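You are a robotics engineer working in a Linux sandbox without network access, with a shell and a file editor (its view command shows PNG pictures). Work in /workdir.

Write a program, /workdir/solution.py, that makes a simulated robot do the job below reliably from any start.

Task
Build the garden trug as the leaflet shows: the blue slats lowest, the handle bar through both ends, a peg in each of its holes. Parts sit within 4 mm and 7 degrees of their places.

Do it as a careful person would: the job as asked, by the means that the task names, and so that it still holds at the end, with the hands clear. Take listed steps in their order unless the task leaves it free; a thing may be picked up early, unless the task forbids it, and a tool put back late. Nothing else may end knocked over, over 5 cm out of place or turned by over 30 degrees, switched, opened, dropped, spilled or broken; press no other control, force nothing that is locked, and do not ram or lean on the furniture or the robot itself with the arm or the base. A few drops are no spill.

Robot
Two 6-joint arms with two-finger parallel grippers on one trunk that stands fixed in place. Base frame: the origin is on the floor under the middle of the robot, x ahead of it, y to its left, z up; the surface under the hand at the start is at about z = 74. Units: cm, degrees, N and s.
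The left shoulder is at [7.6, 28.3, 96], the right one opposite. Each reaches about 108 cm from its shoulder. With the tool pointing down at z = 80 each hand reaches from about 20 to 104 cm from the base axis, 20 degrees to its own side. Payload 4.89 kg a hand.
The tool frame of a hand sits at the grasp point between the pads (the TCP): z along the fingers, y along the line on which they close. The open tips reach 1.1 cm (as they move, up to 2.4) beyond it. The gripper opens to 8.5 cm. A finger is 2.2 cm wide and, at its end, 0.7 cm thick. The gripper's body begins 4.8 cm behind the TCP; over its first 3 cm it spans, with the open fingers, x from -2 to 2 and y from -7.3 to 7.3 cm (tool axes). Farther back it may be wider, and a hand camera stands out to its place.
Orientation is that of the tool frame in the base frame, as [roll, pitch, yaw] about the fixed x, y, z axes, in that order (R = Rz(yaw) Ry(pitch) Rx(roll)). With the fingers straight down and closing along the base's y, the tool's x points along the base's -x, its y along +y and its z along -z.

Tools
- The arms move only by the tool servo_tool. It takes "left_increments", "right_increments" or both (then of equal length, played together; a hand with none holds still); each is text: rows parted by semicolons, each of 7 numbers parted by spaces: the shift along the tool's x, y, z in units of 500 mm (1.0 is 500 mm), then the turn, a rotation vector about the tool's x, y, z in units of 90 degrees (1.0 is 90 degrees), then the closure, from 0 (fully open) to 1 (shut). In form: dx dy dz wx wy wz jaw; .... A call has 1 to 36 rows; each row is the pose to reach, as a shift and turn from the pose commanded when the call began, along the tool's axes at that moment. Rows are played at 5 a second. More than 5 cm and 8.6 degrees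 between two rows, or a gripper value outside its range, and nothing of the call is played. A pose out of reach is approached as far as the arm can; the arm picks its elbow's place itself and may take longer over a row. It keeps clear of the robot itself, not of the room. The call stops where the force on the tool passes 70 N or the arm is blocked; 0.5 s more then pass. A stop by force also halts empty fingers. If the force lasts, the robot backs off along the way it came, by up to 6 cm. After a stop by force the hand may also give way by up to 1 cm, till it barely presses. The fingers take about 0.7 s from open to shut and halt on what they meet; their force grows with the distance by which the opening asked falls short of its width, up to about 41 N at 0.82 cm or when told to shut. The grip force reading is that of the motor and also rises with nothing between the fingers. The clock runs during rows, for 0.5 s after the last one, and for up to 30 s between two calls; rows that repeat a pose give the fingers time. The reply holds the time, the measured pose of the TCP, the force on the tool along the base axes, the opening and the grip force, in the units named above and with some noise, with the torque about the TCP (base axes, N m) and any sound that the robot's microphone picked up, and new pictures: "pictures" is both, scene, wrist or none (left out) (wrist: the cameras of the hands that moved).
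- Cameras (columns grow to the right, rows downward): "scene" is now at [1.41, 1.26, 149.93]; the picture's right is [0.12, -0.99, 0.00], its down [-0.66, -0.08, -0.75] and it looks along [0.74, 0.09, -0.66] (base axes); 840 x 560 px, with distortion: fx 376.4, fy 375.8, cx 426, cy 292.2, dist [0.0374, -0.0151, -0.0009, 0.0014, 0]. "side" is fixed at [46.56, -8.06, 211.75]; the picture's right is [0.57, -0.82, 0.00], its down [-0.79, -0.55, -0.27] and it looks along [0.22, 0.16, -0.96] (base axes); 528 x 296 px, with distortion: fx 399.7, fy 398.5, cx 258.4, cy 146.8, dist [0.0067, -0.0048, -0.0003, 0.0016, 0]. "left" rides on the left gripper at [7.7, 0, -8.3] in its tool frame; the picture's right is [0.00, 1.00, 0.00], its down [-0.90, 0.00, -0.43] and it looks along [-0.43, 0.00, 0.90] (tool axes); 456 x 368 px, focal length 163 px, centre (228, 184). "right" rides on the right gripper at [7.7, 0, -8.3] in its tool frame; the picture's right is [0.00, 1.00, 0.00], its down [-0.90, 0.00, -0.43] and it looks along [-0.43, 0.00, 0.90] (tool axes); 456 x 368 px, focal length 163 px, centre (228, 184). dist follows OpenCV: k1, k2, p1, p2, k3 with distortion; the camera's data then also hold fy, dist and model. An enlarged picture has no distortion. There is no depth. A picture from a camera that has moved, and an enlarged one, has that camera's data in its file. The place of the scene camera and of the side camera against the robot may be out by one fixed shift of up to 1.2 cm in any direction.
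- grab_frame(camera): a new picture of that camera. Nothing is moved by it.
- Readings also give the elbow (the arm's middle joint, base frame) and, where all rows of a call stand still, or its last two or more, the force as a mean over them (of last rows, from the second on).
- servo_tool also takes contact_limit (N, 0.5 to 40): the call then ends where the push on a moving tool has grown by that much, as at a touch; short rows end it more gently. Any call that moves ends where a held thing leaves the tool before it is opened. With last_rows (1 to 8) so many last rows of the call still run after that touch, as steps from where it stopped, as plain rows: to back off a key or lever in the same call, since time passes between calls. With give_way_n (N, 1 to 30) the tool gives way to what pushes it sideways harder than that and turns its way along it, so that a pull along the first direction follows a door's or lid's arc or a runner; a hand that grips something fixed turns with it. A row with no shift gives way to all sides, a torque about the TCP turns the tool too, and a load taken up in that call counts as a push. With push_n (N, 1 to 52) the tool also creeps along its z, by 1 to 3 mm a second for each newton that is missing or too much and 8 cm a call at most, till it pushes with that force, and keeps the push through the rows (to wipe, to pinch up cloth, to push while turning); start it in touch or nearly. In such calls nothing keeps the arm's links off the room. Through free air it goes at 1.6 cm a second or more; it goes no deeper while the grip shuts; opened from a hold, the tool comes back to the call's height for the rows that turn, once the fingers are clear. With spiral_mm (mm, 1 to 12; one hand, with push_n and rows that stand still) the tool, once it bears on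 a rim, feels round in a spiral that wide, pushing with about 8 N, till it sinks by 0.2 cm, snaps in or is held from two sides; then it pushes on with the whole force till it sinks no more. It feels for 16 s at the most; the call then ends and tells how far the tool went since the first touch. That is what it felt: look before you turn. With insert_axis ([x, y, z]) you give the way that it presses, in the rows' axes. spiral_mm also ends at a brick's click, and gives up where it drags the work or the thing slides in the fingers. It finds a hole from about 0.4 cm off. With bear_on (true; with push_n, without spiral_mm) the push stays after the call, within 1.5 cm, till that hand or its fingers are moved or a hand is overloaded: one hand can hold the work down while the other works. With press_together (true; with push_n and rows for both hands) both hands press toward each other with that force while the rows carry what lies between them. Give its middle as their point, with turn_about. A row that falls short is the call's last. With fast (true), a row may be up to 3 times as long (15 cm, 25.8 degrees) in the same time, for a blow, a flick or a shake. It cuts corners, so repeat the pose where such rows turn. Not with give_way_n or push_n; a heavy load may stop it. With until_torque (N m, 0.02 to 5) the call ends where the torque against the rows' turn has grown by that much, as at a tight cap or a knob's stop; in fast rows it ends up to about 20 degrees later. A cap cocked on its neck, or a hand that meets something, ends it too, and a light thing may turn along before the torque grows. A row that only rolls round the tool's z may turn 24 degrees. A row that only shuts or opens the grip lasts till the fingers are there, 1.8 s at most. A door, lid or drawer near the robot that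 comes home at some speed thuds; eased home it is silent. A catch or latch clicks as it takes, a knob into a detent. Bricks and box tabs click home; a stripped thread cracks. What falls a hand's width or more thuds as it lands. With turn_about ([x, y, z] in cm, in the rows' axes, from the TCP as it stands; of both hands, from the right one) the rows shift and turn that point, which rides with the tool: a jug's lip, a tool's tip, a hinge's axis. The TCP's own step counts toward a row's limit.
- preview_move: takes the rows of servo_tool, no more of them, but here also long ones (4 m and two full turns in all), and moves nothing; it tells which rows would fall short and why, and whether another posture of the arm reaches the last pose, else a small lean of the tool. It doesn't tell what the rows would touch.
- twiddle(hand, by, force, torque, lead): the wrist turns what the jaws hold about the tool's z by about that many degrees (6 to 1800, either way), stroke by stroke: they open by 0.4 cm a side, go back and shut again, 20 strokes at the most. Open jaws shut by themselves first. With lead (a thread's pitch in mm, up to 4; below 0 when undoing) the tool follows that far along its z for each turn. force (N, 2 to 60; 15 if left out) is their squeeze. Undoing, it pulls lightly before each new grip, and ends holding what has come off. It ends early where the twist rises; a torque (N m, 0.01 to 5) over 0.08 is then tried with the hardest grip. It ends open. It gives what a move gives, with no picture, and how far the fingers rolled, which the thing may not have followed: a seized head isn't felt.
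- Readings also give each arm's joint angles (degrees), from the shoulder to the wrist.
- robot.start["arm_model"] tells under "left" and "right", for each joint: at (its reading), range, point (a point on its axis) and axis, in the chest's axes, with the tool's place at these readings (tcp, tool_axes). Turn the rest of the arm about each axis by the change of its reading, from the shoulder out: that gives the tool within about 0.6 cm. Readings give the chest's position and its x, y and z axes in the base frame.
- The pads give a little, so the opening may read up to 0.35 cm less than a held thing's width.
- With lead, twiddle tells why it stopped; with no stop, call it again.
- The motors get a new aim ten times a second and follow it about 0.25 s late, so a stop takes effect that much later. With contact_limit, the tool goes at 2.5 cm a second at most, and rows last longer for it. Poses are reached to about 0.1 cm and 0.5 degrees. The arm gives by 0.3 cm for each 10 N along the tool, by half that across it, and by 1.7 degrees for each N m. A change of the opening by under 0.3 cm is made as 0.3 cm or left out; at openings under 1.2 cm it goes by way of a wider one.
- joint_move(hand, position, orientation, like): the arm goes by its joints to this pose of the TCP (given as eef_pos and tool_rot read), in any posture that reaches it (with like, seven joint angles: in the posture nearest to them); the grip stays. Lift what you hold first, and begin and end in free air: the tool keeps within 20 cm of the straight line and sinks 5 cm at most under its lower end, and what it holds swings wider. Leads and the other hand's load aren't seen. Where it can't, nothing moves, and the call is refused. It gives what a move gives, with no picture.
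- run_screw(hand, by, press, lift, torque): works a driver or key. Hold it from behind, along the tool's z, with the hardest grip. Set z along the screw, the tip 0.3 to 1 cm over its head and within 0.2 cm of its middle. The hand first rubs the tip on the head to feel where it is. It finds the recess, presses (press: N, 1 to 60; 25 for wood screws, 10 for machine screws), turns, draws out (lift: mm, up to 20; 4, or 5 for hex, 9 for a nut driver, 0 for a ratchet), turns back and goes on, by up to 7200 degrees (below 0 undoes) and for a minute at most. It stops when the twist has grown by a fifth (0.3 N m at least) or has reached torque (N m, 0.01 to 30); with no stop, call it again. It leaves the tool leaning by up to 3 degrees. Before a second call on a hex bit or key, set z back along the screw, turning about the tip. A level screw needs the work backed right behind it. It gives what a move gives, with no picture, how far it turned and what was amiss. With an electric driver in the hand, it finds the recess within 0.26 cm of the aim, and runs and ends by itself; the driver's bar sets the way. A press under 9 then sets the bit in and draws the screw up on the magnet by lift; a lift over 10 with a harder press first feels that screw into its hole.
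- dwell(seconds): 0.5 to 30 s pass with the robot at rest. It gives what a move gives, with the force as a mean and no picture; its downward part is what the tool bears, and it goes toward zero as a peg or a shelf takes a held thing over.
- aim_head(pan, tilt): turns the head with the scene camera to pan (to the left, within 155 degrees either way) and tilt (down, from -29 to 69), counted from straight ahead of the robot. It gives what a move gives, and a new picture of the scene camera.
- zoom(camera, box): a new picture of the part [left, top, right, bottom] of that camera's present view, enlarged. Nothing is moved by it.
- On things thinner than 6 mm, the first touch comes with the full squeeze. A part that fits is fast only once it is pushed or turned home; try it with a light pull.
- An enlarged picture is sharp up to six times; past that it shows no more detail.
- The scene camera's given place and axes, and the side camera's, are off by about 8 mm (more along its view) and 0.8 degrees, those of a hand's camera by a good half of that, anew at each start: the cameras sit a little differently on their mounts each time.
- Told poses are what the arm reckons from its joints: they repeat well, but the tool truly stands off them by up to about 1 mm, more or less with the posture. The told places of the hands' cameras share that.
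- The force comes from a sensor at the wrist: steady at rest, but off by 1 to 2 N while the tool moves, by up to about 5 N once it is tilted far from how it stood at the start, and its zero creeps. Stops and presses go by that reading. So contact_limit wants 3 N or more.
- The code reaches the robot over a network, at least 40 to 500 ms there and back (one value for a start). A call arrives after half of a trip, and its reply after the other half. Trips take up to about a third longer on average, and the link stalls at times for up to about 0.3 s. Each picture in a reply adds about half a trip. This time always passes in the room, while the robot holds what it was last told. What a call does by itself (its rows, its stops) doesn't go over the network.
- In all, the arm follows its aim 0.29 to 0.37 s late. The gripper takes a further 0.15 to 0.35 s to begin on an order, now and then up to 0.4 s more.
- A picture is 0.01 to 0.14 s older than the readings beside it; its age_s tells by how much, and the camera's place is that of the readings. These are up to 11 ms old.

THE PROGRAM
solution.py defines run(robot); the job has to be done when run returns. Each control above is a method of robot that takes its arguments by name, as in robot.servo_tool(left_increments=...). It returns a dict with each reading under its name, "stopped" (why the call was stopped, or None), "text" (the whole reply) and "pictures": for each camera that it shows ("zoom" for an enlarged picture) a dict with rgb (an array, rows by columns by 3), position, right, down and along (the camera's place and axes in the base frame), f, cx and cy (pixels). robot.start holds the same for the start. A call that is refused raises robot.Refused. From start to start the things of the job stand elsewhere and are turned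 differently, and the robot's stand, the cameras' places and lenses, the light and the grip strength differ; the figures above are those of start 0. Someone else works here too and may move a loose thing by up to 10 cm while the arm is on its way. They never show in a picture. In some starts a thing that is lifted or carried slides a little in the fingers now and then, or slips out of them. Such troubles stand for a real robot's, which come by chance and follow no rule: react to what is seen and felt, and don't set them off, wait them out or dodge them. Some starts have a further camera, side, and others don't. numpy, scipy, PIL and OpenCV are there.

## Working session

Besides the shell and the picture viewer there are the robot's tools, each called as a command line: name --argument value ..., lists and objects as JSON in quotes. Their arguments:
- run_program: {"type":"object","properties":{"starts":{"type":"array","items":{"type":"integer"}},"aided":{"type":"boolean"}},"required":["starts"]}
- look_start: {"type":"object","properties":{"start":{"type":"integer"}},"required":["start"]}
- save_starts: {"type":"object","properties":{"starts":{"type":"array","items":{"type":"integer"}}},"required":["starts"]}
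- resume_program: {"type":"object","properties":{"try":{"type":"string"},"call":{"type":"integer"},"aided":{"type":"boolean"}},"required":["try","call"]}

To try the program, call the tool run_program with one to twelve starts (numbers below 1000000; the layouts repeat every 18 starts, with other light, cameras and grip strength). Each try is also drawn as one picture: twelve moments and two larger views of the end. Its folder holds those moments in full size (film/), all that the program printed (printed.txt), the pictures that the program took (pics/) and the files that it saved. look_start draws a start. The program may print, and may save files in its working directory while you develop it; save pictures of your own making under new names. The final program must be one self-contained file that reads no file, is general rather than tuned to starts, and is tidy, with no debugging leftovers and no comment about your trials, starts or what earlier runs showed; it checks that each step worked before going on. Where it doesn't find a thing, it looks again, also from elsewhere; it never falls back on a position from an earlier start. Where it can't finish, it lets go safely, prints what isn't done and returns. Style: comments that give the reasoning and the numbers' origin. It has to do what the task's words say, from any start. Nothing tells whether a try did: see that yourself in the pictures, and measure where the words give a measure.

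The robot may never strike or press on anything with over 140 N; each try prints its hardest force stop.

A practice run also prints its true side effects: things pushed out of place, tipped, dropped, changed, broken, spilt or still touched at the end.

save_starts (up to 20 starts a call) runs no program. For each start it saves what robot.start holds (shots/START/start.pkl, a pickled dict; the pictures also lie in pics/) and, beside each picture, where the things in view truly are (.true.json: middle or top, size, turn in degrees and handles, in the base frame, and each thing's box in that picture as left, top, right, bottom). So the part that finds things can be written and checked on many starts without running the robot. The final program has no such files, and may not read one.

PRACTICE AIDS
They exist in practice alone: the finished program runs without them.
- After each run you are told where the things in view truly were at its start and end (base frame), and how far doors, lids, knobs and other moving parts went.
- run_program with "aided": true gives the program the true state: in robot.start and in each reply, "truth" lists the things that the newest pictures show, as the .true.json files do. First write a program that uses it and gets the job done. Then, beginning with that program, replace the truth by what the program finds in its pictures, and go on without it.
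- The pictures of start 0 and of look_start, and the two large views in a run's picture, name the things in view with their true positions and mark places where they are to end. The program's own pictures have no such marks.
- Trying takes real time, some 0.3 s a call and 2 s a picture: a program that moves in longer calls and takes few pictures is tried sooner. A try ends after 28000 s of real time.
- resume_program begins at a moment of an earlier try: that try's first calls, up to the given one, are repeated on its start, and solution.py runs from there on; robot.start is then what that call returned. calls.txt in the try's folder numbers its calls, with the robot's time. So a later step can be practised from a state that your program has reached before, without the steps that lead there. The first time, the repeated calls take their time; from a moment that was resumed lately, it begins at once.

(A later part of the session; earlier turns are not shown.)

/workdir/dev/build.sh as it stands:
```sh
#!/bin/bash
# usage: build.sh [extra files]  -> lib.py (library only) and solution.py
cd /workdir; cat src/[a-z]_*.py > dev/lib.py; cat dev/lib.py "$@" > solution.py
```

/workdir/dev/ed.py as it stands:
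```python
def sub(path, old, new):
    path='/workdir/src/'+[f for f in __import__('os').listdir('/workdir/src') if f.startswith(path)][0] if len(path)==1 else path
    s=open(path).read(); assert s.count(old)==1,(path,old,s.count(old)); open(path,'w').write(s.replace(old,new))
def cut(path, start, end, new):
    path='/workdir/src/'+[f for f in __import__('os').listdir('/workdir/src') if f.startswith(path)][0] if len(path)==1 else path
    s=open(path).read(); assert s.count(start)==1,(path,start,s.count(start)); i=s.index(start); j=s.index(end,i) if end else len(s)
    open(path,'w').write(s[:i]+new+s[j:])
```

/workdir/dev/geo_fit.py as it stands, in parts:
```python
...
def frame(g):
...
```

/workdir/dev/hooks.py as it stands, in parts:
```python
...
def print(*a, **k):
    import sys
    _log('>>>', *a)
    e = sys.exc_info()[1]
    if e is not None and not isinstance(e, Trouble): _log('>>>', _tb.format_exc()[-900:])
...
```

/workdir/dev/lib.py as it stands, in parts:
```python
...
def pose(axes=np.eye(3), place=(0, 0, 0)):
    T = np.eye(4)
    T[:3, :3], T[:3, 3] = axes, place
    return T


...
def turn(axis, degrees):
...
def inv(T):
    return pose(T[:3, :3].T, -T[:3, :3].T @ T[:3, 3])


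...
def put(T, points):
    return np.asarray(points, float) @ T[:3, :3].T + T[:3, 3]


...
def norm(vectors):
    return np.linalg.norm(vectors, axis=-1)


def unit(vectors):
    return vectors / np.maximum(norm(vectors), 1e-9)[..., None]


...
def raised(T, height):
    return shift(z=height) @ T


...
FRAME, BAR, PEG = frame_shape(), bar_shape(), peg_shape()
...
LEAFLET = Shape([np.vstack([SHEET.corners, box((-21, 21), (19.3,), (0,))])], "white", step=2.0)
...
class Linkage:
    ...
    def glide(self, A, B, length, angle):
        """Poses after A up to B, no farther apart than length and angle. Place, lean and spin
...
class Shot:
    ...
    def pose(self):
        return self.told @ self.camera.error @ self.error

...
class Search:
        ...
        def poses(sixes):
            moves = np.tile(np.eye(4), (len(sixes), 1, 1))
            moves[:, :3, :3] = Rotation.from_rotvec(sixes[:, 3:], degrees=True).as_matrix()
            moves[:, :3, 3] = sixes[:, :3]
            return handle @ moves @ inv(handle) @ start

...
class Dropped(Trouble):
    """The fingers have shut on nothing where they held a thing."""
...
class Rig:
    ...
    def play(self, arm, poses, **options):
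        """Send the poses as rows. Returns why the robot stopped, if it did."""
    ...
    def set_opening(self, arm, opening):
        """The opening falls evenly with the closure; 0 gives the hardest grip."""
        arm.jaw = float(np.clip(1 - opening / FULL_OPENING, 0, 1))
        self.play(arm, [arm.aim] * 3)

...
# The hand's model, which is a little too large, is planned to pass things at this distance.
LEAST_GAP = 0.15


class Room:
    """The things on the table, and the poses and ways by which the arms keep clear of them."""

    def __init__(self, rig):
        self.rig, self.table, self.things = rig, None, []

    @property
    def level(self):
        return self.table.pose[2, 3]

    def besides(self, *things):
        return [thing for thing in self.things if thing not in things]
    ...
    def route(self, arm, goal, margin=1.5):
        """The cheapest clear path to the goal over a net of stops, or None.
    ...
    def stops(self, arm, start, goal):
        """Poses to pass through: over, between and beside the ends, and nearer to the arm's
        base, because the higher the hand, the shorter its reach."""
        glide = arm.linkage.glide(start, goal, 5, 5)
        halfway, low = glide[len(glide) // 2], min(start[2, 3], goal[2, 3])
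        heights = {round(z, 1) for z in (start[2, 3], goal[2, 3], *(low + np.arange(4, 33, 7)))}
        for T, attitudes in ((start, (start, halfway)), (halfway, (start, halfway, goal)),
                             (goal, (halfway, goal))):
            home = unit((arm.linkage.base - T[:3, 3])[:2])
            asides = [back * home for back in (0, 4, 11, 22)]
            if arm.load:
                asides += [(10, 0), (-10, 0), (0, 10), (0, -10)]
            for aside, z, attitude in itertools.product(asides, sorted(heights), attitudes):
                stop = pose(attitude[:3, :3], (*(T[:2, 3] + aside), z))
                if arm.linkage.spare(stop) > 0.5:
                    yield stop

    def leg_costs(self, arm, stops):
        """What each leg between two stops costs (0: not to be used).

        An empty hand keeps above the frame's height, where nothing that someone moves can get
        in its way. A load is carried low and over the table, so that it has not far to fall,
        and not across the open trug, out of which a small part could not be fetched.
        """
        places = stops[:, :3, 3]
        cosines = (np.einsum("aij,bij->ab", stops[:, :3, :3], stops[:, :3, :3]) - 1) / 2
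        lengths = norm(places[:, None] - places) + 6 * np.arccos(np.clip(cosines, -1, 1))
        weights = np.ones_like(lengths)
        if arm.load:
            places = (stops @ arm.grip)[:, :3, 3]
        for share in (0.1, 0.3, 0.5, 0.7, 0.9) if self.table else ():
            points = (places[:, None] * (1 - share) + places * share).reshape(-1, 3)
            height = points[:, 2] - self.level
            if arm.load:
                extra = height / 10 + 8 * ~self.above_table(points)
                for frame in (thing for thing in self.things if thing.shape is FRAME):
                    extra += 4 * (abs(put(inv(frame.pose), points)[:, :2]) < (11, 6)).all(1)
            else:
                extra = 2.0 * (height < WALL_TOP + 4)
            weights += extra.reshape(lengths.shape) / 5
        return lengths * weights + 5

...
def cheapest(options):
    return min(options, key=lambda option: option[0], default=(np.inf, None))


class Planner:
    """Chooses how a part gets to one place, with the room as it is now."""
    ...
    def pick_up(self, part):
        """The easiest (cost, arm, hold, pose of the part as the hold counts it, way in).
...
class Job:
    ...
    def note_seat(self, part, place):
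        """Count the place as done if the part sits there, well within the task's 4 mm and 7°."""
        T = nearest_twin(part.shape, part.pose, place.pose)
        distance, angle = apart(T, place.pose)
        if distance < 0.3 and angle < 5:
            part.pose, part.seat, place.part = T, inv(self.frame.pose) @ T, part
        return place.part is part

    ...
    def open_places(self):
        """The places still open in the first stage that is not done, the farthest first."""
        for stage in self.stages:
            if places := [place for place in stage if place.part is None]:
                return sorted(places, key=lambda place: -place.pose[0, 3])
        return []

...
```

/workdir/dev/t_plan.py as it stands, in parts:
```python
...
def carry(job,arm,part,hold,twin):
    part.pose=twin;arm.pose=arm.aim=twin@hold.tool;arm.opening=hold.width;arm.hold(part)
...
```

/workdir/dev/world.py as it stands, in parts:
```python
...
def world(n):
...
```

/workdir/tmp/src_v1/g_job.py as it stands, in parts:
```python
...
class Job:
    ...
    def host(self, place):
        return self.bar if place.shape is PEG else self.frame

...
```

View /workdir/runs/018_start11/film.png

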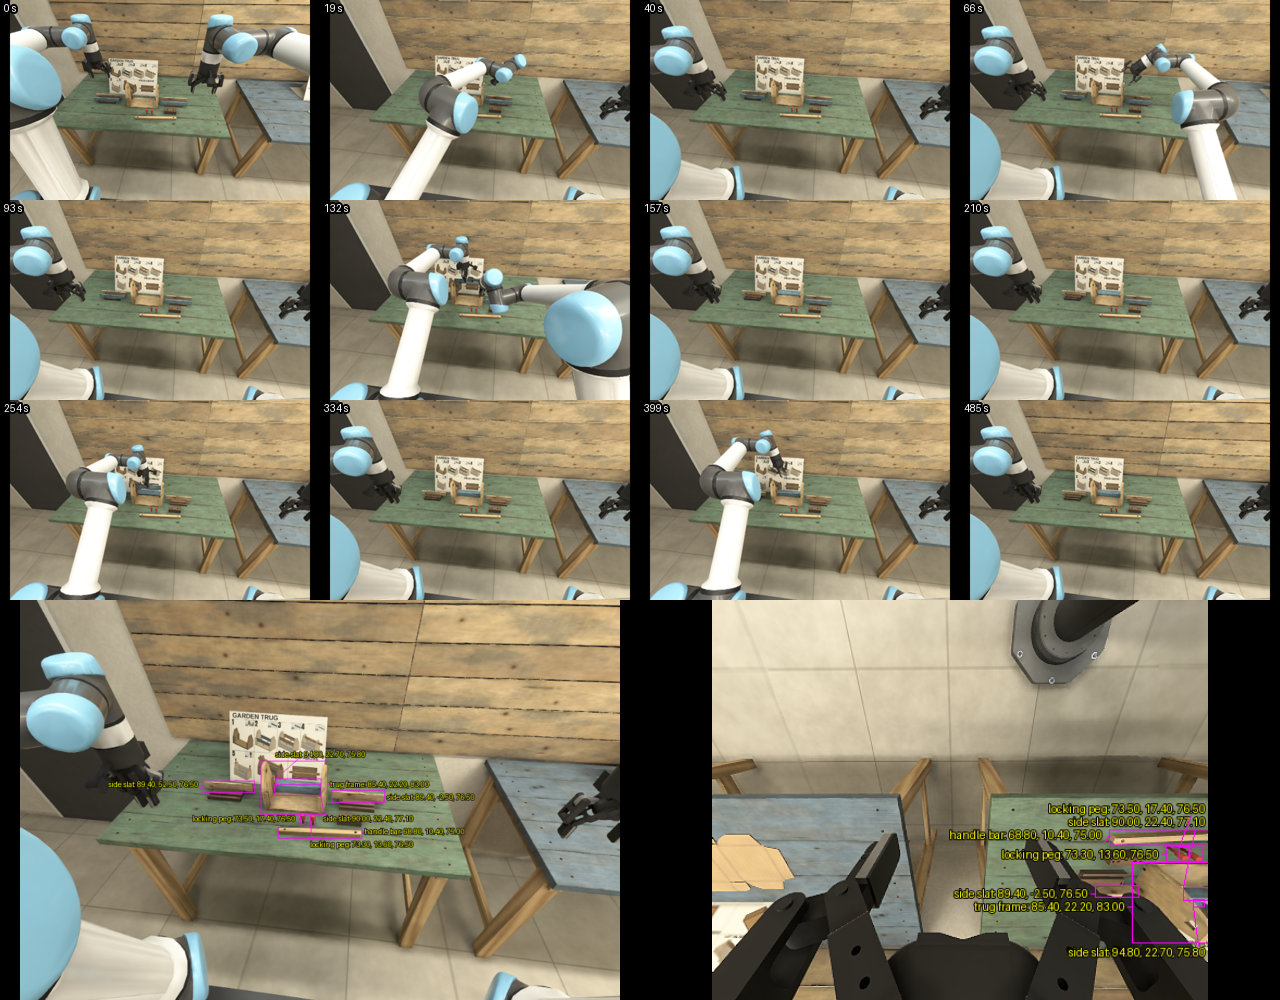

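```bash
cd /workdir && cat dev/t_routes.py; cat dev/t_plan.py; grep -h "route" runs/016_start{52,63,64,58,83,71}/log.txt | cut -c1-200; grep -h "_scan" runs/016*/log.txt | awk 'NR%2==0' | cut -c1-120
```

```text
from t_plan import *
import lib
cnt=[0];d0=lib.dijkstra
def dj(*a,**k): cnt[0]+=1;return d0(*a,**k)
lib.dijkstra=dj
for n in map(int,sys.argv[1:]):
    job=world(n);out=[];t0=time.time()
    while places:=job.open_places():
        place=places[0]
        parts=[p for p in job.sight.parts if p.shape is place.shape and p.pose is not None and p.seat is None]
        if not parts: break
        pl=Planner(job.room,place);plan=cheapest([(*pl.pick_up(p),p) for p in parts]);cost,arm,hold,twin,way,part=plan
        arm.opening=hold.width+1.8;cnt[0]=0;r=job.room.route(arm,backed(twin@hold.tool,5));txt=f'{cnt[0]}'+('!' if r is None else '')
        if way:
            carry(job,arm,part,hold,twin);arm.pose=arm.aim=raised(arm.aim,5);part.pose=arm.pose@arm.grip
            cnt[0]=0;r=job.room.route(arm,place.host.pose@way.poses[0]@inv(arm.grip));txt+=f'/{cnt[0]}'+('!' if r is None else f'z{max(T[2,3] for T in r):.0f}')
        out.append(txt);arm.load=None;arm.pose=arm.aim=arm.rest
        part.pose=place.pose;job.note_seat(part,place)
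    print(n,out,round(time.time()-t0),flush=True)
from world import *
def carry(job,arm,part,hold,twin):
    part.pose=twin;arm.pose=arm.aim=twin@hold.tool;arm.opening=hold.width;arm.hold(part)
def chain(job,place,parts,depth=0):
    pl=Planner(job.room,place);plan=cheapest([(*pl.pick_up(p),p) for p in parts])
    if plan[0]==np.inf:
        t=time.time();d=pl.push(parts[0])
        if not d or depth>2: return 'NOPICK',parts[0]
        st=(d[2]-d[1])[:3,3];parts[0].pose=shift(*st-unit(st))@parts[0].pose
        return f'DRAG{st[:2]} {time.time()-t:.0f}s>'+chain(job,place,parts[:1],depth+1)[0],parts[0]
    cost,arm,hold,twin,way,part=plan;txt=f'{cost:.0f}{arm.name[0]}'
    if way: return txt,part
    carry(job,arm,part,hold,twin)
    if (m:=pl.meeting(arm,hold)):
        arm.load=None;arm.pose=arm.aim=arm.rest;return txt+'>pass',part
    T=pl.resting_pose(arm);arm.load=None;arm.pose=arm.aim=arm.rest
    if T is None: return txt+'>NOREST',part
    part.pose=T@arm.grip
    return txt+'>rest>'+(chain(job,place,[part],depth+1)[0] if depth<3 else 'LOOP'),part
if __name__=='__main__':
  for n in map(int,sys.argv[1:]):
    job=world(n);out=[];t0=time.time()
    while places:=job.open_places():
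        place=places[0]
        parts=[p for p in job.sight.parts if p.shape is place.shape and p.pose is not None and p.seat is None]
        if not parts: break
        txt,part=chain(job,place,parts);out.append(txt)
        part.pose=place.pose;job.note_seat(part,place)
    print(n,job.frame.pose[:2,3],round(heading(job.frame.pose)),out,round(time.time()-t0),flush=True)
[ 43   111s]   route left [[80.0, 44.0, 88.0], [83.0, 39.0, 88.0], [93.0, 29.0, 92.0], [87.0, 15.0, 93.0]] cpu 1.2
[ 70   174s]   route left None cpu 8.9
[ 79   204s]   route left [[79.0, -8.0, 88.0], [75.0, 4.0, 93.0], [78.0, 14.0, 93.0]] cpu 0.5
[110   270s]   route left [[85.0, 39.0, 88.0], [87.0, 27.0, 92.0], [87.0, 17.0, 93.0]] cpu 0.6
[146   344s]   route right [[81.0, -13.0, 88.0], [71.0, 2.0, 84.0], [78.0, 14.0, 93.0]] cpu 0.5
[177   408s]   route left [[60.0, 10.0, 86.0], [64.0, 34.0, 91.0], [72.0, 57.0, 86.0], [72.0, 57.0, 91.0]] cpu 1.5
[214   497s]   route right [[76.0, -4.0, 88.0], [85.0, 1.0, 98.0]] cpu 0.2
[251   566s]   route left [[66.0, -16.0, 85.0], [57.0, 17.0, 85.0], [75.0, 30.0, 99.0], [78.0, 30.0, 99.0]] cpu 0.8
[ 44   115s]   route left [[93.0, 38.0, 102.0], [96.0, 26.0, 93.0], [96.0, 16.0, 93.0]] cpu 0.9
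[ 82   183s]   route right [[79.0, -19.0, 87.0], [65.0, -6.0, 87.0]] cpu 0.4
[ 96   219s]   route left [[70.0, 9.0, 88.0], [69.0, 10.0, 88.0], [67.0, 18.0, 95.0], [84.0, 11.0, 95.0], [87.0, 9.0, 93.0]] cpu 4.1
[132   297s]   route left [[94.0, 50.0, 88.0], [95.0, 42.0, 95.0], [96.0, 25.0, 93.0], [96.0, 15.0, 93.0]] cpu 0.8
[164   359s]   route right [[84.0, -19.0, 88.0], [65.0, -6.0, 86.0]] cpu 0.3
[178   396s]   route left [[86.0, 23.0, 92.0]] cpu 0.2
[209   452s]   route left [[72.0, 47.0, 82.0], [76.0, 60.0, 86.0], [86.0, 60.0, 91.0]] cpu 1.2
[249   537s]   route right [[92.0, 3.0, 98.0]] cpu 0.2
[288   598s]   route left [[79.0, 31.0, 96.0], [89.0, 31.0, 98.0]] cpu 0.3
[ 43   122s]   route left [[80.0, 40.0, 88.0], [90.0, 40.0, 88.0], [94.0, 21.0, 84.0], [86.0, 12.0, 93.0]] cpu 0.7
[ 74   186s]   route right [[76.0, -18.0, 88.0], [74.0, 6.0, 93.0], [77.0, 8.0, 93.0]] cpu 0.5
[108   259s]   route left [[84.0, 38.0, 84.0], [86.0, 33.0, 102.0], [87.0, 10.0, 93.0]] cpu 1.7
[141   326s]   route right [[74.0, -17.0, 84.0], [74.0, 7.0, 93.0], [77.0, 9.0, 93.0]] cpu 0.4
[174   388s]   route right [[55.0, 18.0, 86.0], [83.0, -34.0, 91.0], [86.0, -33.0, 91.0]] cpu 1.2
[212   468s]   route right [[64.0, -14.0, 85.0], [83.0, -5.0, 99.0]] cpu 0.3
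[251   532s]   route right [[76.0, -17.0, 87.0], [63.0, 1.0, 83.0]] cpu 0.4
[281   617s]   route left [[73.0, 23.0, 96.0], [81.0, 23.0, 98.0]] cpu 0.4
[ 67   210s]   route left [[75.0, 49.0, 88.0], [86.0, 32.0, 88.0], [78.0, 15.0, 93.0]] cpu 0.5
[101   286s]   route left [[75.0, -10.0, 102.0], [60.0, 7.0, 93.0], [68.0, 16.0, 93.0]] cpu 1.6
[137   359s]   route left [[79.0, 47.0, 88.0], [89.0, 32.0, 88.0], [78.0, 17.0, 93.0]] cpu 0.6
[171   430s]   route right [[69.0, -12.0, 84.0], [52.0, 3.0, 84.0], [68.0, 18.0, 93.0]] cpu 0.7
[204   495s]   route left [[44.0, -6.0, 86.0], [75.0, 60.0, 91.0], [75.0, 60.0, 91.0]] cpu 1.4
[241   585s]   route left [[84.0, 33.0, 89.0], [79.0, 32.0, 96.0], [74.0, 31.0, 98.0]] cpu 0.4
[283   664s]   route left [[85.0, 13.0, 85.0], [85.0, 13.0, 85.0], [79.0, 4.0, 98.0], [73.0, 4.0, 98.0]] cpu 1.0
[ 89   274s]   route left [[95.0, 54.0, 92.0], [90.0, 24.0, 94.0], [90.0, 24.0, 92.0]] cpu 1.3
[121   337s]   route left [[85.0, -2.0, 88.0], [85.0, -2.0, 95.0], [83.0, 0.0, 102.0], [79.0, 12.0, 102.0], [77.0, 23.0, 93.0], [81.0, 22.0, 93.0]] cpu 1.6
[154   412s]   route left [[85.0, 52.0, 84.0], [90.0, 32.0, 102.0], [90.0, 22.0, 93.0]] cpu 1.0
[186   478s]   route left None cpu 8.4
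[187   491s]   route left [[79.0, -5.0, 93.0], [70.0, 5.0, 88.0], [64.0, 19.0, 84.0], [64.0, 19.0, 84.0], [81.0, 25.0, 93.0]] cpu 1.1
[219   555s]   route left [[61.0, 2.0, 82.0], [81.0, 64.0, 86.0], [85.0, 65.0, 91.0]] cpu 0.6
[256   644s]   route right [[76.0, 7.0, 96.0], [82.0, 5.0, 98.0], [85.0, 7.0, 98.0]] cpu 0.7
[292   703s]   route left [[70.0, 27.0, 85.0], [81.0, 36.0, 98.0], [85.0, 36.0, 98.0]] cpu 0.5
[ 44   126s]   route left [[82.0, 33.0, 88.0], [92.0, 23.0, 92.0], [84.0, 7.0, 92.0]] cpu 0.6
[ 77   204s]   route right [[76.0, -17.0, 83.0], [74.0, -6.0, 92.0], [72.0, 5.0, 92.0], [75.0, 7.0, 92.0]] cpu 0.8
[110   283s]   route left [[80.0, 38.0, 84.0], [84.0, 19.0, 102.0], [84.0, 9.0, 93.0]] cpu 1.7
[146   359s]   route right [[74.0, -18.0, 84.0], [59.0, -11.0, 88.0], [75.0, 9.0, 92.0]] cpu 0.8
[177   426s]   route left [[68.0, -5.0, 86.0], [65.0, -3.0, 86.0], [75.0, 51.0, 86.0], [79.0, 52.0, 91.0]] cpu 1.1
[214   527s]   route right [[68.0, -12.0, 89.0], [80.0, -4.0, 98.0]] cpu 0.3
[249   606s]   route left [[64.0, 11.0, 85.0], [76.0, 24.0, 98.0], [80.0, 23.0, 98.0]] cpu 0.5
[ 27    68s]  fit o006_scan.jpg sheet 0.70 d1.36 [94.88 19.51 74.11] rpy[ -0.    0.  -86.9]
[ 27    72s]  fit o006_scan.jpg sheet 0.64 d0.20 [103.75  24.12  74.1 ] rpy[ -0.    0.  -87.9]
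[ 27    78s]  fit o005_scan.jpg sheet 0.58 d0.41 [85.61 26.84 74.06] rpy[ -0.    0.  -83.8]
[ 29    86s]  fit o007_scan.jpg sheet 0.60 d0.42 [89.87 20.78 74.12] rpy[ -0.    0.  -88.9]
[ 29    85s]  fit o004_scan.jpg sheet 0.66 d1.09 [89.54 21.64 74.11] rpy[ -0.   0. -95.]
[ 28    74s]  fit o006_scan.jpg sheet 0.66 d0.87 [108.05  12.15  74.11] rpy[  -0.     0.  -103.8]
[ 27    75s]  fit o009_scan.jpg sheet 0.62 d0.71 [96.34 19.91 74.08] rpy[ -0.    0.  -97.4]
[ 27    78s]  fit o005_scan.jpg sheet 0.85 d0.86 [105.78  21.09  74.03] rpy[ -0.   -0.  -87.8]
[ 28    81s]  fit o007_scan.jpg sheet 0.76 d0.67 [96.34  3.11 73.97] rpy[  0.    0.  -71.9]
[ 28    88s]  fit o008_scan.jpg sheet 0.90 d0.32 [97.53 -4.12 74.04] rpy[ -0.   -0.  -98.2]
[  4     7s]  fit o001_scan.jpg sheet 0.83 d1.23 [93.25 33.31 73.97] rpy[ -0.   -0.  -92.1]
[  4     7s]  fit o001_scan.jpg sheet 0.64 d0.61 [88.43  9.5  74.09] rpy[ -0.   0. -99.]
[ 50   144s]  fit o011_scan.jpg sheet 0.68 d0.39 [89.06  8.88 74.03] rpy[ -0.    0.  -99.1]
```

```bash
cd /workdir && cat > dev/t_risk.py <<'EOF'
from t_plan import *
import lib
for n in map(int,sys.argv[1:]):
    job=world(n);out=[];t0=time.time()
    for dx in (0,):
      while places:=job.open_places():
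        place=places[0]
        parts=[p for p in job.sight.parts if p.shape is place.shape and p.pose is not None and p.seat is None]
        if not parts: break
        pl=Planner(job.room,place);plan=cheapest([(*pl.pick_up(p),p) for p in parts]);cost,arm,hold,twin,way,part=plan
        if way:
            carry(job,arm,part,hold,twin);arm.pose=arm.aim=raised(arm.aim,5);part.pose=arm.pose@arm.grip
            t=time.time();r=job.room.route(arm,place.host.pose@way.poses[0]@inv(arm.grip))
            if r is None: out.append('NONE')
            else:
                P=np.array([(T@arm.grip)[:3,3] for A,B in zip([arm.aim,*r],r) for T in arm.linkage.glide(A,B,1,5)])
                d=np.r_[0,norm(np.diff(P,axis=0))];f=put(inv(job.frame.pose),P);l=put(inv(job.sight.leaflet.pose),P)
                trug=(abs(f[:,:2])<(11,6)).all(1);leaf=(abs(l[:,0])<26)&(l[:,1]>-10)&~trug
                out.append(f'{part.name[:3]} {d.sum():.0f}/t{d[trug].sum():.0f}/l{d[leaf].sum():.0f}/z{P[:,2].max():.0f}/{time.time()-t:.0f}s')
        arm.load=None;arm.pose=arm.aim=arm.rest
        part.pose=place.pose;job.note_seat(part,place)
    print(n,' | '.join(out),flush=True)
EOF
cd dev; (timeout 280 python3 t_risk.py 0 1 2 3 4 5 6 7 > ../tmp/r0.txt &  timeout 280 python3 t_risk.py 8 9 10 11 12 13 14 15 16 17 > ../tmp/r1.txt; wait); cat ../tmp/r0.txt ../tmp/r1.txt
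```

```text
0 blu 38/t4/l26/z90/1s | blu 57/t2/l0/z90/1s | pla 41/t3/l27/z90/1s | pla 38/t2/l0/z90/1s | bar 107/t0/l0/z89/1s | peg 52/t0/l49/z95/1s | peg 19/t0/l13/z95/1s
1 blu 49/t20/l0/z100/4s | blu 57/t2/l0/z90/1s | pla 54/t19/l0/z100/2s | bar 34/t0/l0/z89/1s | peg 65/t2/l6/z99/1s | peg 23/t0/l4/z95/0s
2 blu 41/t4/l30/z90/1s | blu 44/t3/l0/z90/1s | pla 36/t3/l29/z90/1s | pla 42/t4/l0/z90/1s | bar 39/t0/l0/z89/1s | peg 20/t0/l0/z95/1s | peg 22/t0/l12/z95/1s
3 blu 30/t6/l0/z91/0s | blu 39/t2/l0/z91/1s | pla 29/t4/l0/z91/1s | pla 40/t2/l0/z91/1s | bar 77/t0/l0/z89/2s | peg 29/t0/l0/z95/1s | peg 57/t0/l0/z95/1s
4 blu 41/t4/l23/z90/1s | blu 39/t3/l0/z90/1s | pla 41/t3/l32/z90/1s | pla 56/t3/l0/z90/1s | bar 90/t0/l0/z89/1s | peg 17/t0/l9/z95/0s | peg 21/t0/l13/z95/1s
5 blu 40/t4/l29/z90/1s | blu 37/t2/l0/z90/0s | pla 43/t3/l26/z93/1s | pla 40/t3/l0/z90/1s | bar 64/t0/l0/z89/2s | peg 28/t0/l0/z95/1s | peg 63/t2/l4/z95/1s
8 blu 45/t6/l33/z91/2s | blu 39/t5/l0/z91/1s | pla 45/t5/l40/z91/1s | pla 54/t3/l0/z91/2s | bar 39/t0/l15/z98/3s | peg 30/t2/l1/z95/1s | peg 19/t0/l0/z95/1s
9 blu 43/t13/l0/z99/1s | pla 42/t12/l23/z92/2s | bar 35/t0/l0/z89/2s | peg 24/t0/l0/z95/1s | peg 31/t0/l0/z95/0s
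10 blu 45/t3/l35/z90/1s | blu 35/t2/l0/z90/1s | pla 34/t12/l15/z93/2s | pla 42/t3/l0/z90/1s | bar 73/t0/l0/z89/2s | peg 28/t0/l0/z95/1s
11 blu 45/t10/l22/z93/2s | blu 38/t2/l0/z90/1s | pla 41/t15/l17/z100/1s | pla 65/t2/l0/z90/2s | bar 82/t0/l0/z89/1s | peg 22/t0/l0/z95/1s | peg 33/t0/l0/z95/1s
12 blu 46/t4/l23/z91/1s | blu 43/t3/l0/z90/0s | pla 36/t3/l33/z91/1s | pla 44/t3/l0/z93/1s | bar 74/t0/l0/z89/1s | peg 32/t1/l0/z95/1s | peg 30/t0/l18/z95/1s
13 blu 41/t13/l0/z100/3s | blu 57/t2/l0/z90/1s | pla 42/t15/l0/z100/2s | pla 55/t2/l0/z90/1s | bar 45/t0/l0/z98/4s | peg 32/t0/l21/z99/1s | peg 36/t0/l0/z95/1s
```

```bash
cd /workdir && ls shots; cat > dev/e13.py <<'EOF'
from ed import *
sub('e', '''LEAST_GAP = 0.15
''', '''LEAST_GAP = 0.15
# Where a fallen part could hardly be fetched from, in the open trug and at the foot of the
# leaflet: the middle and the half size of that patch of the table, in the thing's own frame.
TRAPS = {FRAME: ((0, 0), (11, 6)), LEAFLET: ((0, 5), (27, 16))}
''')
sub('e', '''        and not across the open trug, out of which a small part could not be fetched.
''', '''        and as little as can be over the traps.
''')
sub('e', '''                for frame in (thing for thing in self.things if thing.shape is FRAME):
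                    extra += 4 * (abs(put(inv(frame.pose), points)[:, :2]) < (11, 6)).all(1)
''', '''                for thing in (thing for thing in self.things if thing.shape in TRAPS):
                    middle, half = TRAPS[thing.shape]
                    extra += 5 * (abs(put(inv(thing.pose), points)[:, :2] - middle) < half).all(1)
''')
EOF
cd dev; python3 e13.py; ./build.sh dev/debug.py dev/hooks.py;  (timeout 400 python3 t_risk.py 0 1 2 3 4 5  > ../tmp/r0.txt &  timeout 400 python3 t_risk.py 8 9 10 11 12 13 > ../tmp/r1.txt; wait); cat ../tmp/r0.txt ../tmp/r1.txt
```

```text
0
1
10
11
12
13
14
15
16
17
2
3
4
5
6
7
8
9
0 blu 53/t16/l0/z100/4s | blu 58/t2/l0/z90/2s | pla 46/t15/l0/z100/3s | pla 38/t2/l0/z90/1s | bar 107/t0/l0/z89/1s | peg 58/t5/l6/z95/1s | peg 19/t0/l14/z95/1s
1 blu 65/t19/l0/z100/3s | blu 57/t2/l0/z90/1s | pla 54/t19/l0/z100/2s | bar 34/t0/l0/z89/1s | peg 65/t2/l6/z99/1s | peg 27/t0/l0/z95/1s
2 blu 52/t18/l0/z100/4s | blu 44/t3/l0/z90/1s | pla 44/t16/l0/z100/3s | pla 42/t4/l0/z90/1s | bar 39/t0/l0/z89/1s | peg 20/t0/l0/z95/1s | peg 30/t0/l0/z95/0s
3 blu 30/t6/l0/z91/0s | blu 39/t2/l0/z91/1s | pla 32/t4/l0/z91/1s | pla 40/t2/l0/z91/1s | bar 77/t0/l0/z89/2s | peg 29/t0/l0/z95/2s | peg 57/t0/l0/z95/1s
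4 blu 51/t16/l0/z100/4s | blu 44/t2/l0/z90/1s | pla 44/t15/l0/z100/2s | pla 56/t3/l0/z90/1s | bar 90/t0/l0/z89/2s | peg 29/t0/l7/z95/1s | peg 19/t0/l10/z95/1s
5 blu 53/t18/l0/z100/4s | blu 37/t2/l0/z90/1s | pla 52/t3/l25/z91/3s | pla 40/t2/l0/z90/1s | bar 64/t0/l0/z89/1s | peg 28/t0/l0/z95/1s | peg 58/t2/l4/z95/1s
8 blu 63/t19/l0/z100/2s | blu 39/t5/l0/z91/1s | pla 54/t20/l0/z100/2s | pla 54/t3/l0/z91/1s | bar 40/t0/l14/z98/2s | peg 30/t2/l1/z95/1s | peg 19/t0/l0/z95/1s
9 blu 43/t13/l0/z99/2s | pla 52/t14/l6/z99/2s | bar 35/t0/l0/z89/2s | peg 24/t0/l0/z95/0s | peg 31/t0/l0/z95/1s
10 blu 45/t15/l0/z100/3s | blu 35/t2/l0/z90/1s | pla 65/t20/l0/z100/3s | pla 42/t3/l0/z90/1s | bar 73/t0/l0/z89/1s | peg 28/t0/l0/z95/1s
11 blu 59/t17/l0/z100/3s | blu 38/t2/l0/z90/1s | pla 47/t17/l0/z100/4s | pla 65/t2/l0/z90/1s | bar 82/t0/l0/z89/2s | peg 22/t0/l0/z95/1s | peg 33/t0/l0/z95/1s
12 blu 51/t16/l0/z100/4s | blu 43/t3/l0/z90/1s | pla 48/t22/l0/z100/6s | pla 44/t3/l0/z93/2s | bar 74/t0/l0/z89/1s | peg 32/t1/l0/z95/1s | peg 28/t4/l14/z99/1s
13 blu 41/t13/l0/z100/2s | blu 57/t2/l0/z90/1s | pla 41/t15/l0/z100/2s | pla 55/t2/l0/z90/1s | bar 45/t0/l0/z98/4s | peg 32/t0/l21/z99/1s | peg 36/t0/l0/z95/0s
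```

```bash
cd /workdir && cat > dev/e14.py <<'EOF'
from ed import *
cut('e', '# Where a fallen part could hardly', '\n\n\nclass Room', '''# A fallen part could hardly be fetched from in or behind the trug, or from the leaflet's foot.
# These traps reach so far to either side of the thing, and begin so far before it.
TRAPS = {FRAME: (12, 6), LEAFLET: (27, 7)}''')
sub('e', '''                    middle, half = TRAPS[thing.shape]
                    extra += 5 * (abs(put(inv(thing.pose), points)[:, :2] - middle) < half).all(1)
''', '''                    (x, y, _), (side, front) = put(inv(thing.pose), points).T, TRAPS[thing.shape]
                    extra += 5 * ((abs(x) < side) & (y * np.sign(thing.pose[0, 1]) > -front))
''')
EOF
cd dev; python3 e14.py; ./build.sh dev/debug.py dev/hooks.py; sed -i "s/trug=(abs(f\[:,:2\])<(11,6)).all(1);leaf=(abs(l\[:,0\])<26)&(l\[:,1\]>-10)&~trug/trug=(abs(f[:,0])<12)\&(f[:,1]*np.sign(job.frame.pose[0,1])>-6);leaf=(abs(l[:,0])<26)\&(l[:,1]>-7)\&~trug/" t_risk.py; (timeout 400 python3 t_risk.py 0 1 2 3 4 5  > ../tmp/r0.txt &  timeout 400 python3 t_risk.py 8 9 10 11 12 13 > ../tmp/r1.txt; wait); cat ../tmp/r0.txt ../tmp/r1.txt
```

```text
0 blu 49/t16/l0/z100/2s | blu 58/t2/l0/z90/1s | pla 44/t16/l0/z100/2s | pla 38/t2/l0/z90/1s | bar 107/t0/l0/z89/1s | peg 75/t0/l0/z95/1s | peg 30/t7/l4/z95/1s
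1 blu 65/t19/l0/z100/3s | blu 57/t2/l0/z90/1s | pla 54/t20/l0/z100/3s | bar 34/t0/l0/z89/1s | peg 74/t0/l0/z95/2s | peg 23/t0/l0/z95/0s
2 blu 52/t20/l0/z100/5s | blu 44/t3/l0/z90/0s | pla 40/t15/l0/z100/4s | pla 42/t4/l0/z90/1s | bar 39/t0/l0/z89/1s | peg 20/t0/l0/z95/1s | peg 32/t0/l0/z95/0s
3 blu 30/t13/l0/z91/1s | blu 39/t2/l0/z91/0s | pla 29/t14/l0/z91/1s | pla 40/t2/l0/z91/1s | bar 77/t0/l0/z89/2s | peg 29/t0/l0/z95/1s | peg 57/t1/l0/z95/1s
4 blu 49/t16/l0/z100/2s | blu 44/t2/l0/z90/1s | pla 47/t14/l0/z100/2s | pla 56/t3/l0/z90/1s | bar 90/t0/l0/z89/1s | peg 26/t0/l0/z95/1s | peg 19/t0/l3/z95/0s
5 blu 51/t17/l0/z100/3s | blu 37/t2/l0/z90/1s | pla 40/t17/l0/z100/2s | pla 40/t2/l0/z90/1s | bar 64/t0/l0/z89/1s | peg 25/t0/l0/z95/1s | peg 64/t0/l0/z95/1s
8 blu 46/t16/l0/z100/3s | blu 39/t5/l0/z91/1s | pla 49/t20/l0/z100/2s | pla 54/t3/l0/z91/1s | bar 40/t0/l11/z98/3s | peg 43/t0/l0/z95/1s | peg 19/t0/l0/z95/0s
9 blu 43/t13/l0/z99/1s | pla 48/t14/l3/z99/1s | bar 35/t0/l0/z89/2s | peg 24/t0/l0/z95/0s | peg 28/t0/l0/z95/1s
10 blu 44/t13/l0/z100/1s | blu 35/t2/l0/z90/1s | pla 43/t16/l0/z100/2s | pla 42/t3/l0/z90/1s | bar 73/t0/l0/z89/1s | peg 28/t0/l0/z95/1s
11 blu 47/t17/l0/z100/2s | blu 36/t2/l0/z90/1s | pla 41/t16/l0/z100/2s | pla 65/t2/l0/z90/1s | bar 82/t0/l0/z89/1s | peg 22/t0/l0/z95/1s | peg 30/t0/l0/z95/1s
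12 blu 49/t15/l0/z100/3s | blu 43/t3/l0/z90/1s | pla 43/t15/l0/z100/1s | pla 44/t3/l0/z93/1s | bar 74/t0/l0/z89/1s | peg 37/t0/l0/z95/1s | peg 26/t8/l0/z95/1s
13 blu 45/t14/l0/z100/2s | blu 57/t2/l0/z90/1s | pla 45/t14/l0/z100/2s | pla 55/t2/l0/z90/0s | bar 45/t0/l0/z98/3s | peg 31/t17/l0/z95/0s | peg 36/t0/l0/z95/0s
```

```bash
cd /workdir && cat > dev/e15.py <<'EOF'
from ed import *
sub('e', '''        heights = {round(z, 1) for z in (start[2, 3], goal[2, 3], *(low + np.arange(4, 33, 7)))}
''', '''        heights = np.unique(np.round([start[2, 3], goal[2, 3], goal[2, 3] + 5.3,
                                      *(low + np.arange(4, 33, 7))], 1))
''')
sub('e', '''                asides += [(10, 0), (-10, 0), (0, 10), (0, -10)]
            for aside, z, attitude in itertools.product(asides, sorted(heights), attitudes):
''', '''                # A slat can pass the sloping walls lengthwise, from 25 cm away.
                along, across = (T @ arm.grip)[:2, 0], put(turn("z", 90), (T @ arm.grip)[:3, 0])[:2]
                asides += [way * step for way in (1, -1)
                           for step in (10 * along, 25 * along, 10 * across)]
            for aside, z, attitude in itertools.product(asides, heights, attitudes):
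''')
EOF
cd dev; python3 e15.py; ./build.sh dev/debug.py dev/hooks.py; (timeout 400 python3 t_risk.py 0 1 2 3 4 5  > ../tmp/r0.txt &  timeout 400 python3 t_risk.py 8 9 10 11 12 13 > ../tmp/r1.txt; wait); cat ../tmp/r0.txt ../tmp/r1.txt
```

```text
0 blu 50/t13/l0/z100/3s | blu 42/t3/l0/z90/1s | pla 47/t15/l0/z100/4s | pla 37/t2/l0/z90/1s | bar 107/t0/l0/z89/2s | peg 75/t0/l0/z95/2s | peg 19/t13/l0/z95/1s
1 blu 55/t17/l0/z96/4s | blu 56/t2/l0/z90/1s | pla 53/t17/l0/z96/2s | bar 33/t0/l0/z89/2s | peg 64/t0/l0/z95/1s | peg 23/t0/l0/z95/0s
2 blu 44/t14/l0/z96/4s | blu 44/t3/l0/z90/1s | pla 46/t13/l0/z100/3s | pla 42/t4/l0/z90/1s | bar 43/t0/l0/z89/2s | peg 20/t0/l0/z95/1s | peg 32/t0/l0/z95/1s
3 blu 34/t13/l0/z91/1s | blu 38/t2/l0/z90/1s | pla 30/t14/l0/z91/1s | pla 40/t3/l0/z90/1s | bar 57/t0/l0/z89/3s | peg 29/t0/l0/z95/1s | peg 60/t0/l0/z95/1s
4 blu 48/t13/l0/z100/2s | blu 44/t2/l0/z90/1s | pla 40/t15/l0/z96/3s | pla 56/t3/l0/z90/1s | bar 90/t0/l0/z89/2s | peg 26/t0/l1/z95/1s | peg 21/t0/l6/z95/1s
5 blu 46/t14/l0/z96/3s | blu 37/t2/l0/z90/1s | pla 41/t14/l0/z96/3s | pla 40/t2/l0/z90/1s | bar 68/t0/l0/z89/1s | peg 32/t0/l0/z95/1s | peg 68/t0/l0/z95/1s
8 blu 46/t15/l0/z96/5s | blu 40/t3/l0/z91/1s | pla 54/t15/l0/z96/5s | pla 54/t3/l0/z91/2s | bar 38/t0/l8/z98/4s | peg 40/t0/l0/z99/1s | peg 19/t0/l0/z95/1s
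9 blu 42/t15/l0/z96/1s | pla 43/t12/l3/z96/1s | bar 33/t0/l0/z89/1s | peg 24/t0/l0/z95/0s | peg 26/t0/l0/z95/1s
10 blu 42/t15/l0/z96/2s | blu 35/t2/l0/z90/1s | pla 39/t15/l0/z96/2s | pla 42/t3/l0/z90/1s | bar 57/t0/l0/z89/2s | peg 28/t0/l0/z95/0s
11 blu 42/t15/l0/z96/2s | blu 37/t3/l0/z90/1s | pla 44/t15/l0/z96/1s | pla 39/t3/l0/z91/1s | bar 82/t0/l0/z89/1s | peg 22/t0/l0/z95/1s | peg 34/t0/l0/z95/1s
12 blu 44/t14/l0/z96/2s | blu 43/t3/l0/z90/1s | pla 38/t14/l0/z96/3s | pla 43/t3/l0/z91/2s | bar 75/t0/l0/z89/3s | peg 41/t2/l0/z99/2s | peg 28/t21/l0/z99/2s
13 blu 41/t14/l0/z96/3s | blu 37/t4/l0/z90/1s | pla 37/t14/l0/z96/2s | pla 58/t2/l0/z90/1s | bar 38/t0/l0/z91/3s | peg 32/t22/l0/z99/1s | peg 29/t0/l0/z95/0s
```

```bash
cd /workdir && cat > dev/e16.py <<'EOF'
from ed import *
cut('e', '                # A slat can pass the sloping walls', '            for aside, z, attitude in', '''                # A long load lies along the tool's x, and is often best moved that way.
                along = unit(T[:2, 0])
                asides += [way * step for way in (1, -1)
                           for step in (10 * along, 25 * along, along[::-1] * (10, -10))]
''')
EOF
cd dev; python3 e16.py; cat > force_rand.py <<'EOF'
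_R = dict(n=0, rng=None)
_tr0 = Room.travel
def _tr(self, arm, path):
    if _R['rng'] is None: _R['rng'] = np.random.default_rng(int(abs(self.rig.robot.start['left_eef_pos'][0]) * 100) + int(self.rig.head_picture['f'] * 10))
    if arm.load and path and _R['n'] < 4 and _R['rng'].random() < 0.45:
        _R['n'] += 1
        fine = [T for A, B in zip([arm.aim, *path], path) for T in arm.linkage.glide(A, B, 2.0, 6)]
        k = _R['rng'].integers(1, len(fine) + 1)
        self.rig.play(arm, fine[:k])
        part, arm.load = arm.load, None
        print('forced drop', part.name, part.pose[:3, 3].round(1), f'{k}/{len(fine)}')
        w = arm.opening
        self.rig.set_opening(arm, w + 0.6); self.rig.set_opening(arm, 0)
        raise Dropped(arm, part)
    _tr0(self, arm, path)
Room.travel = _tr
EOF
./build.sh dev/debug.py dev/hooks.py dev/force_rand.py
```

```text
(no output)
```

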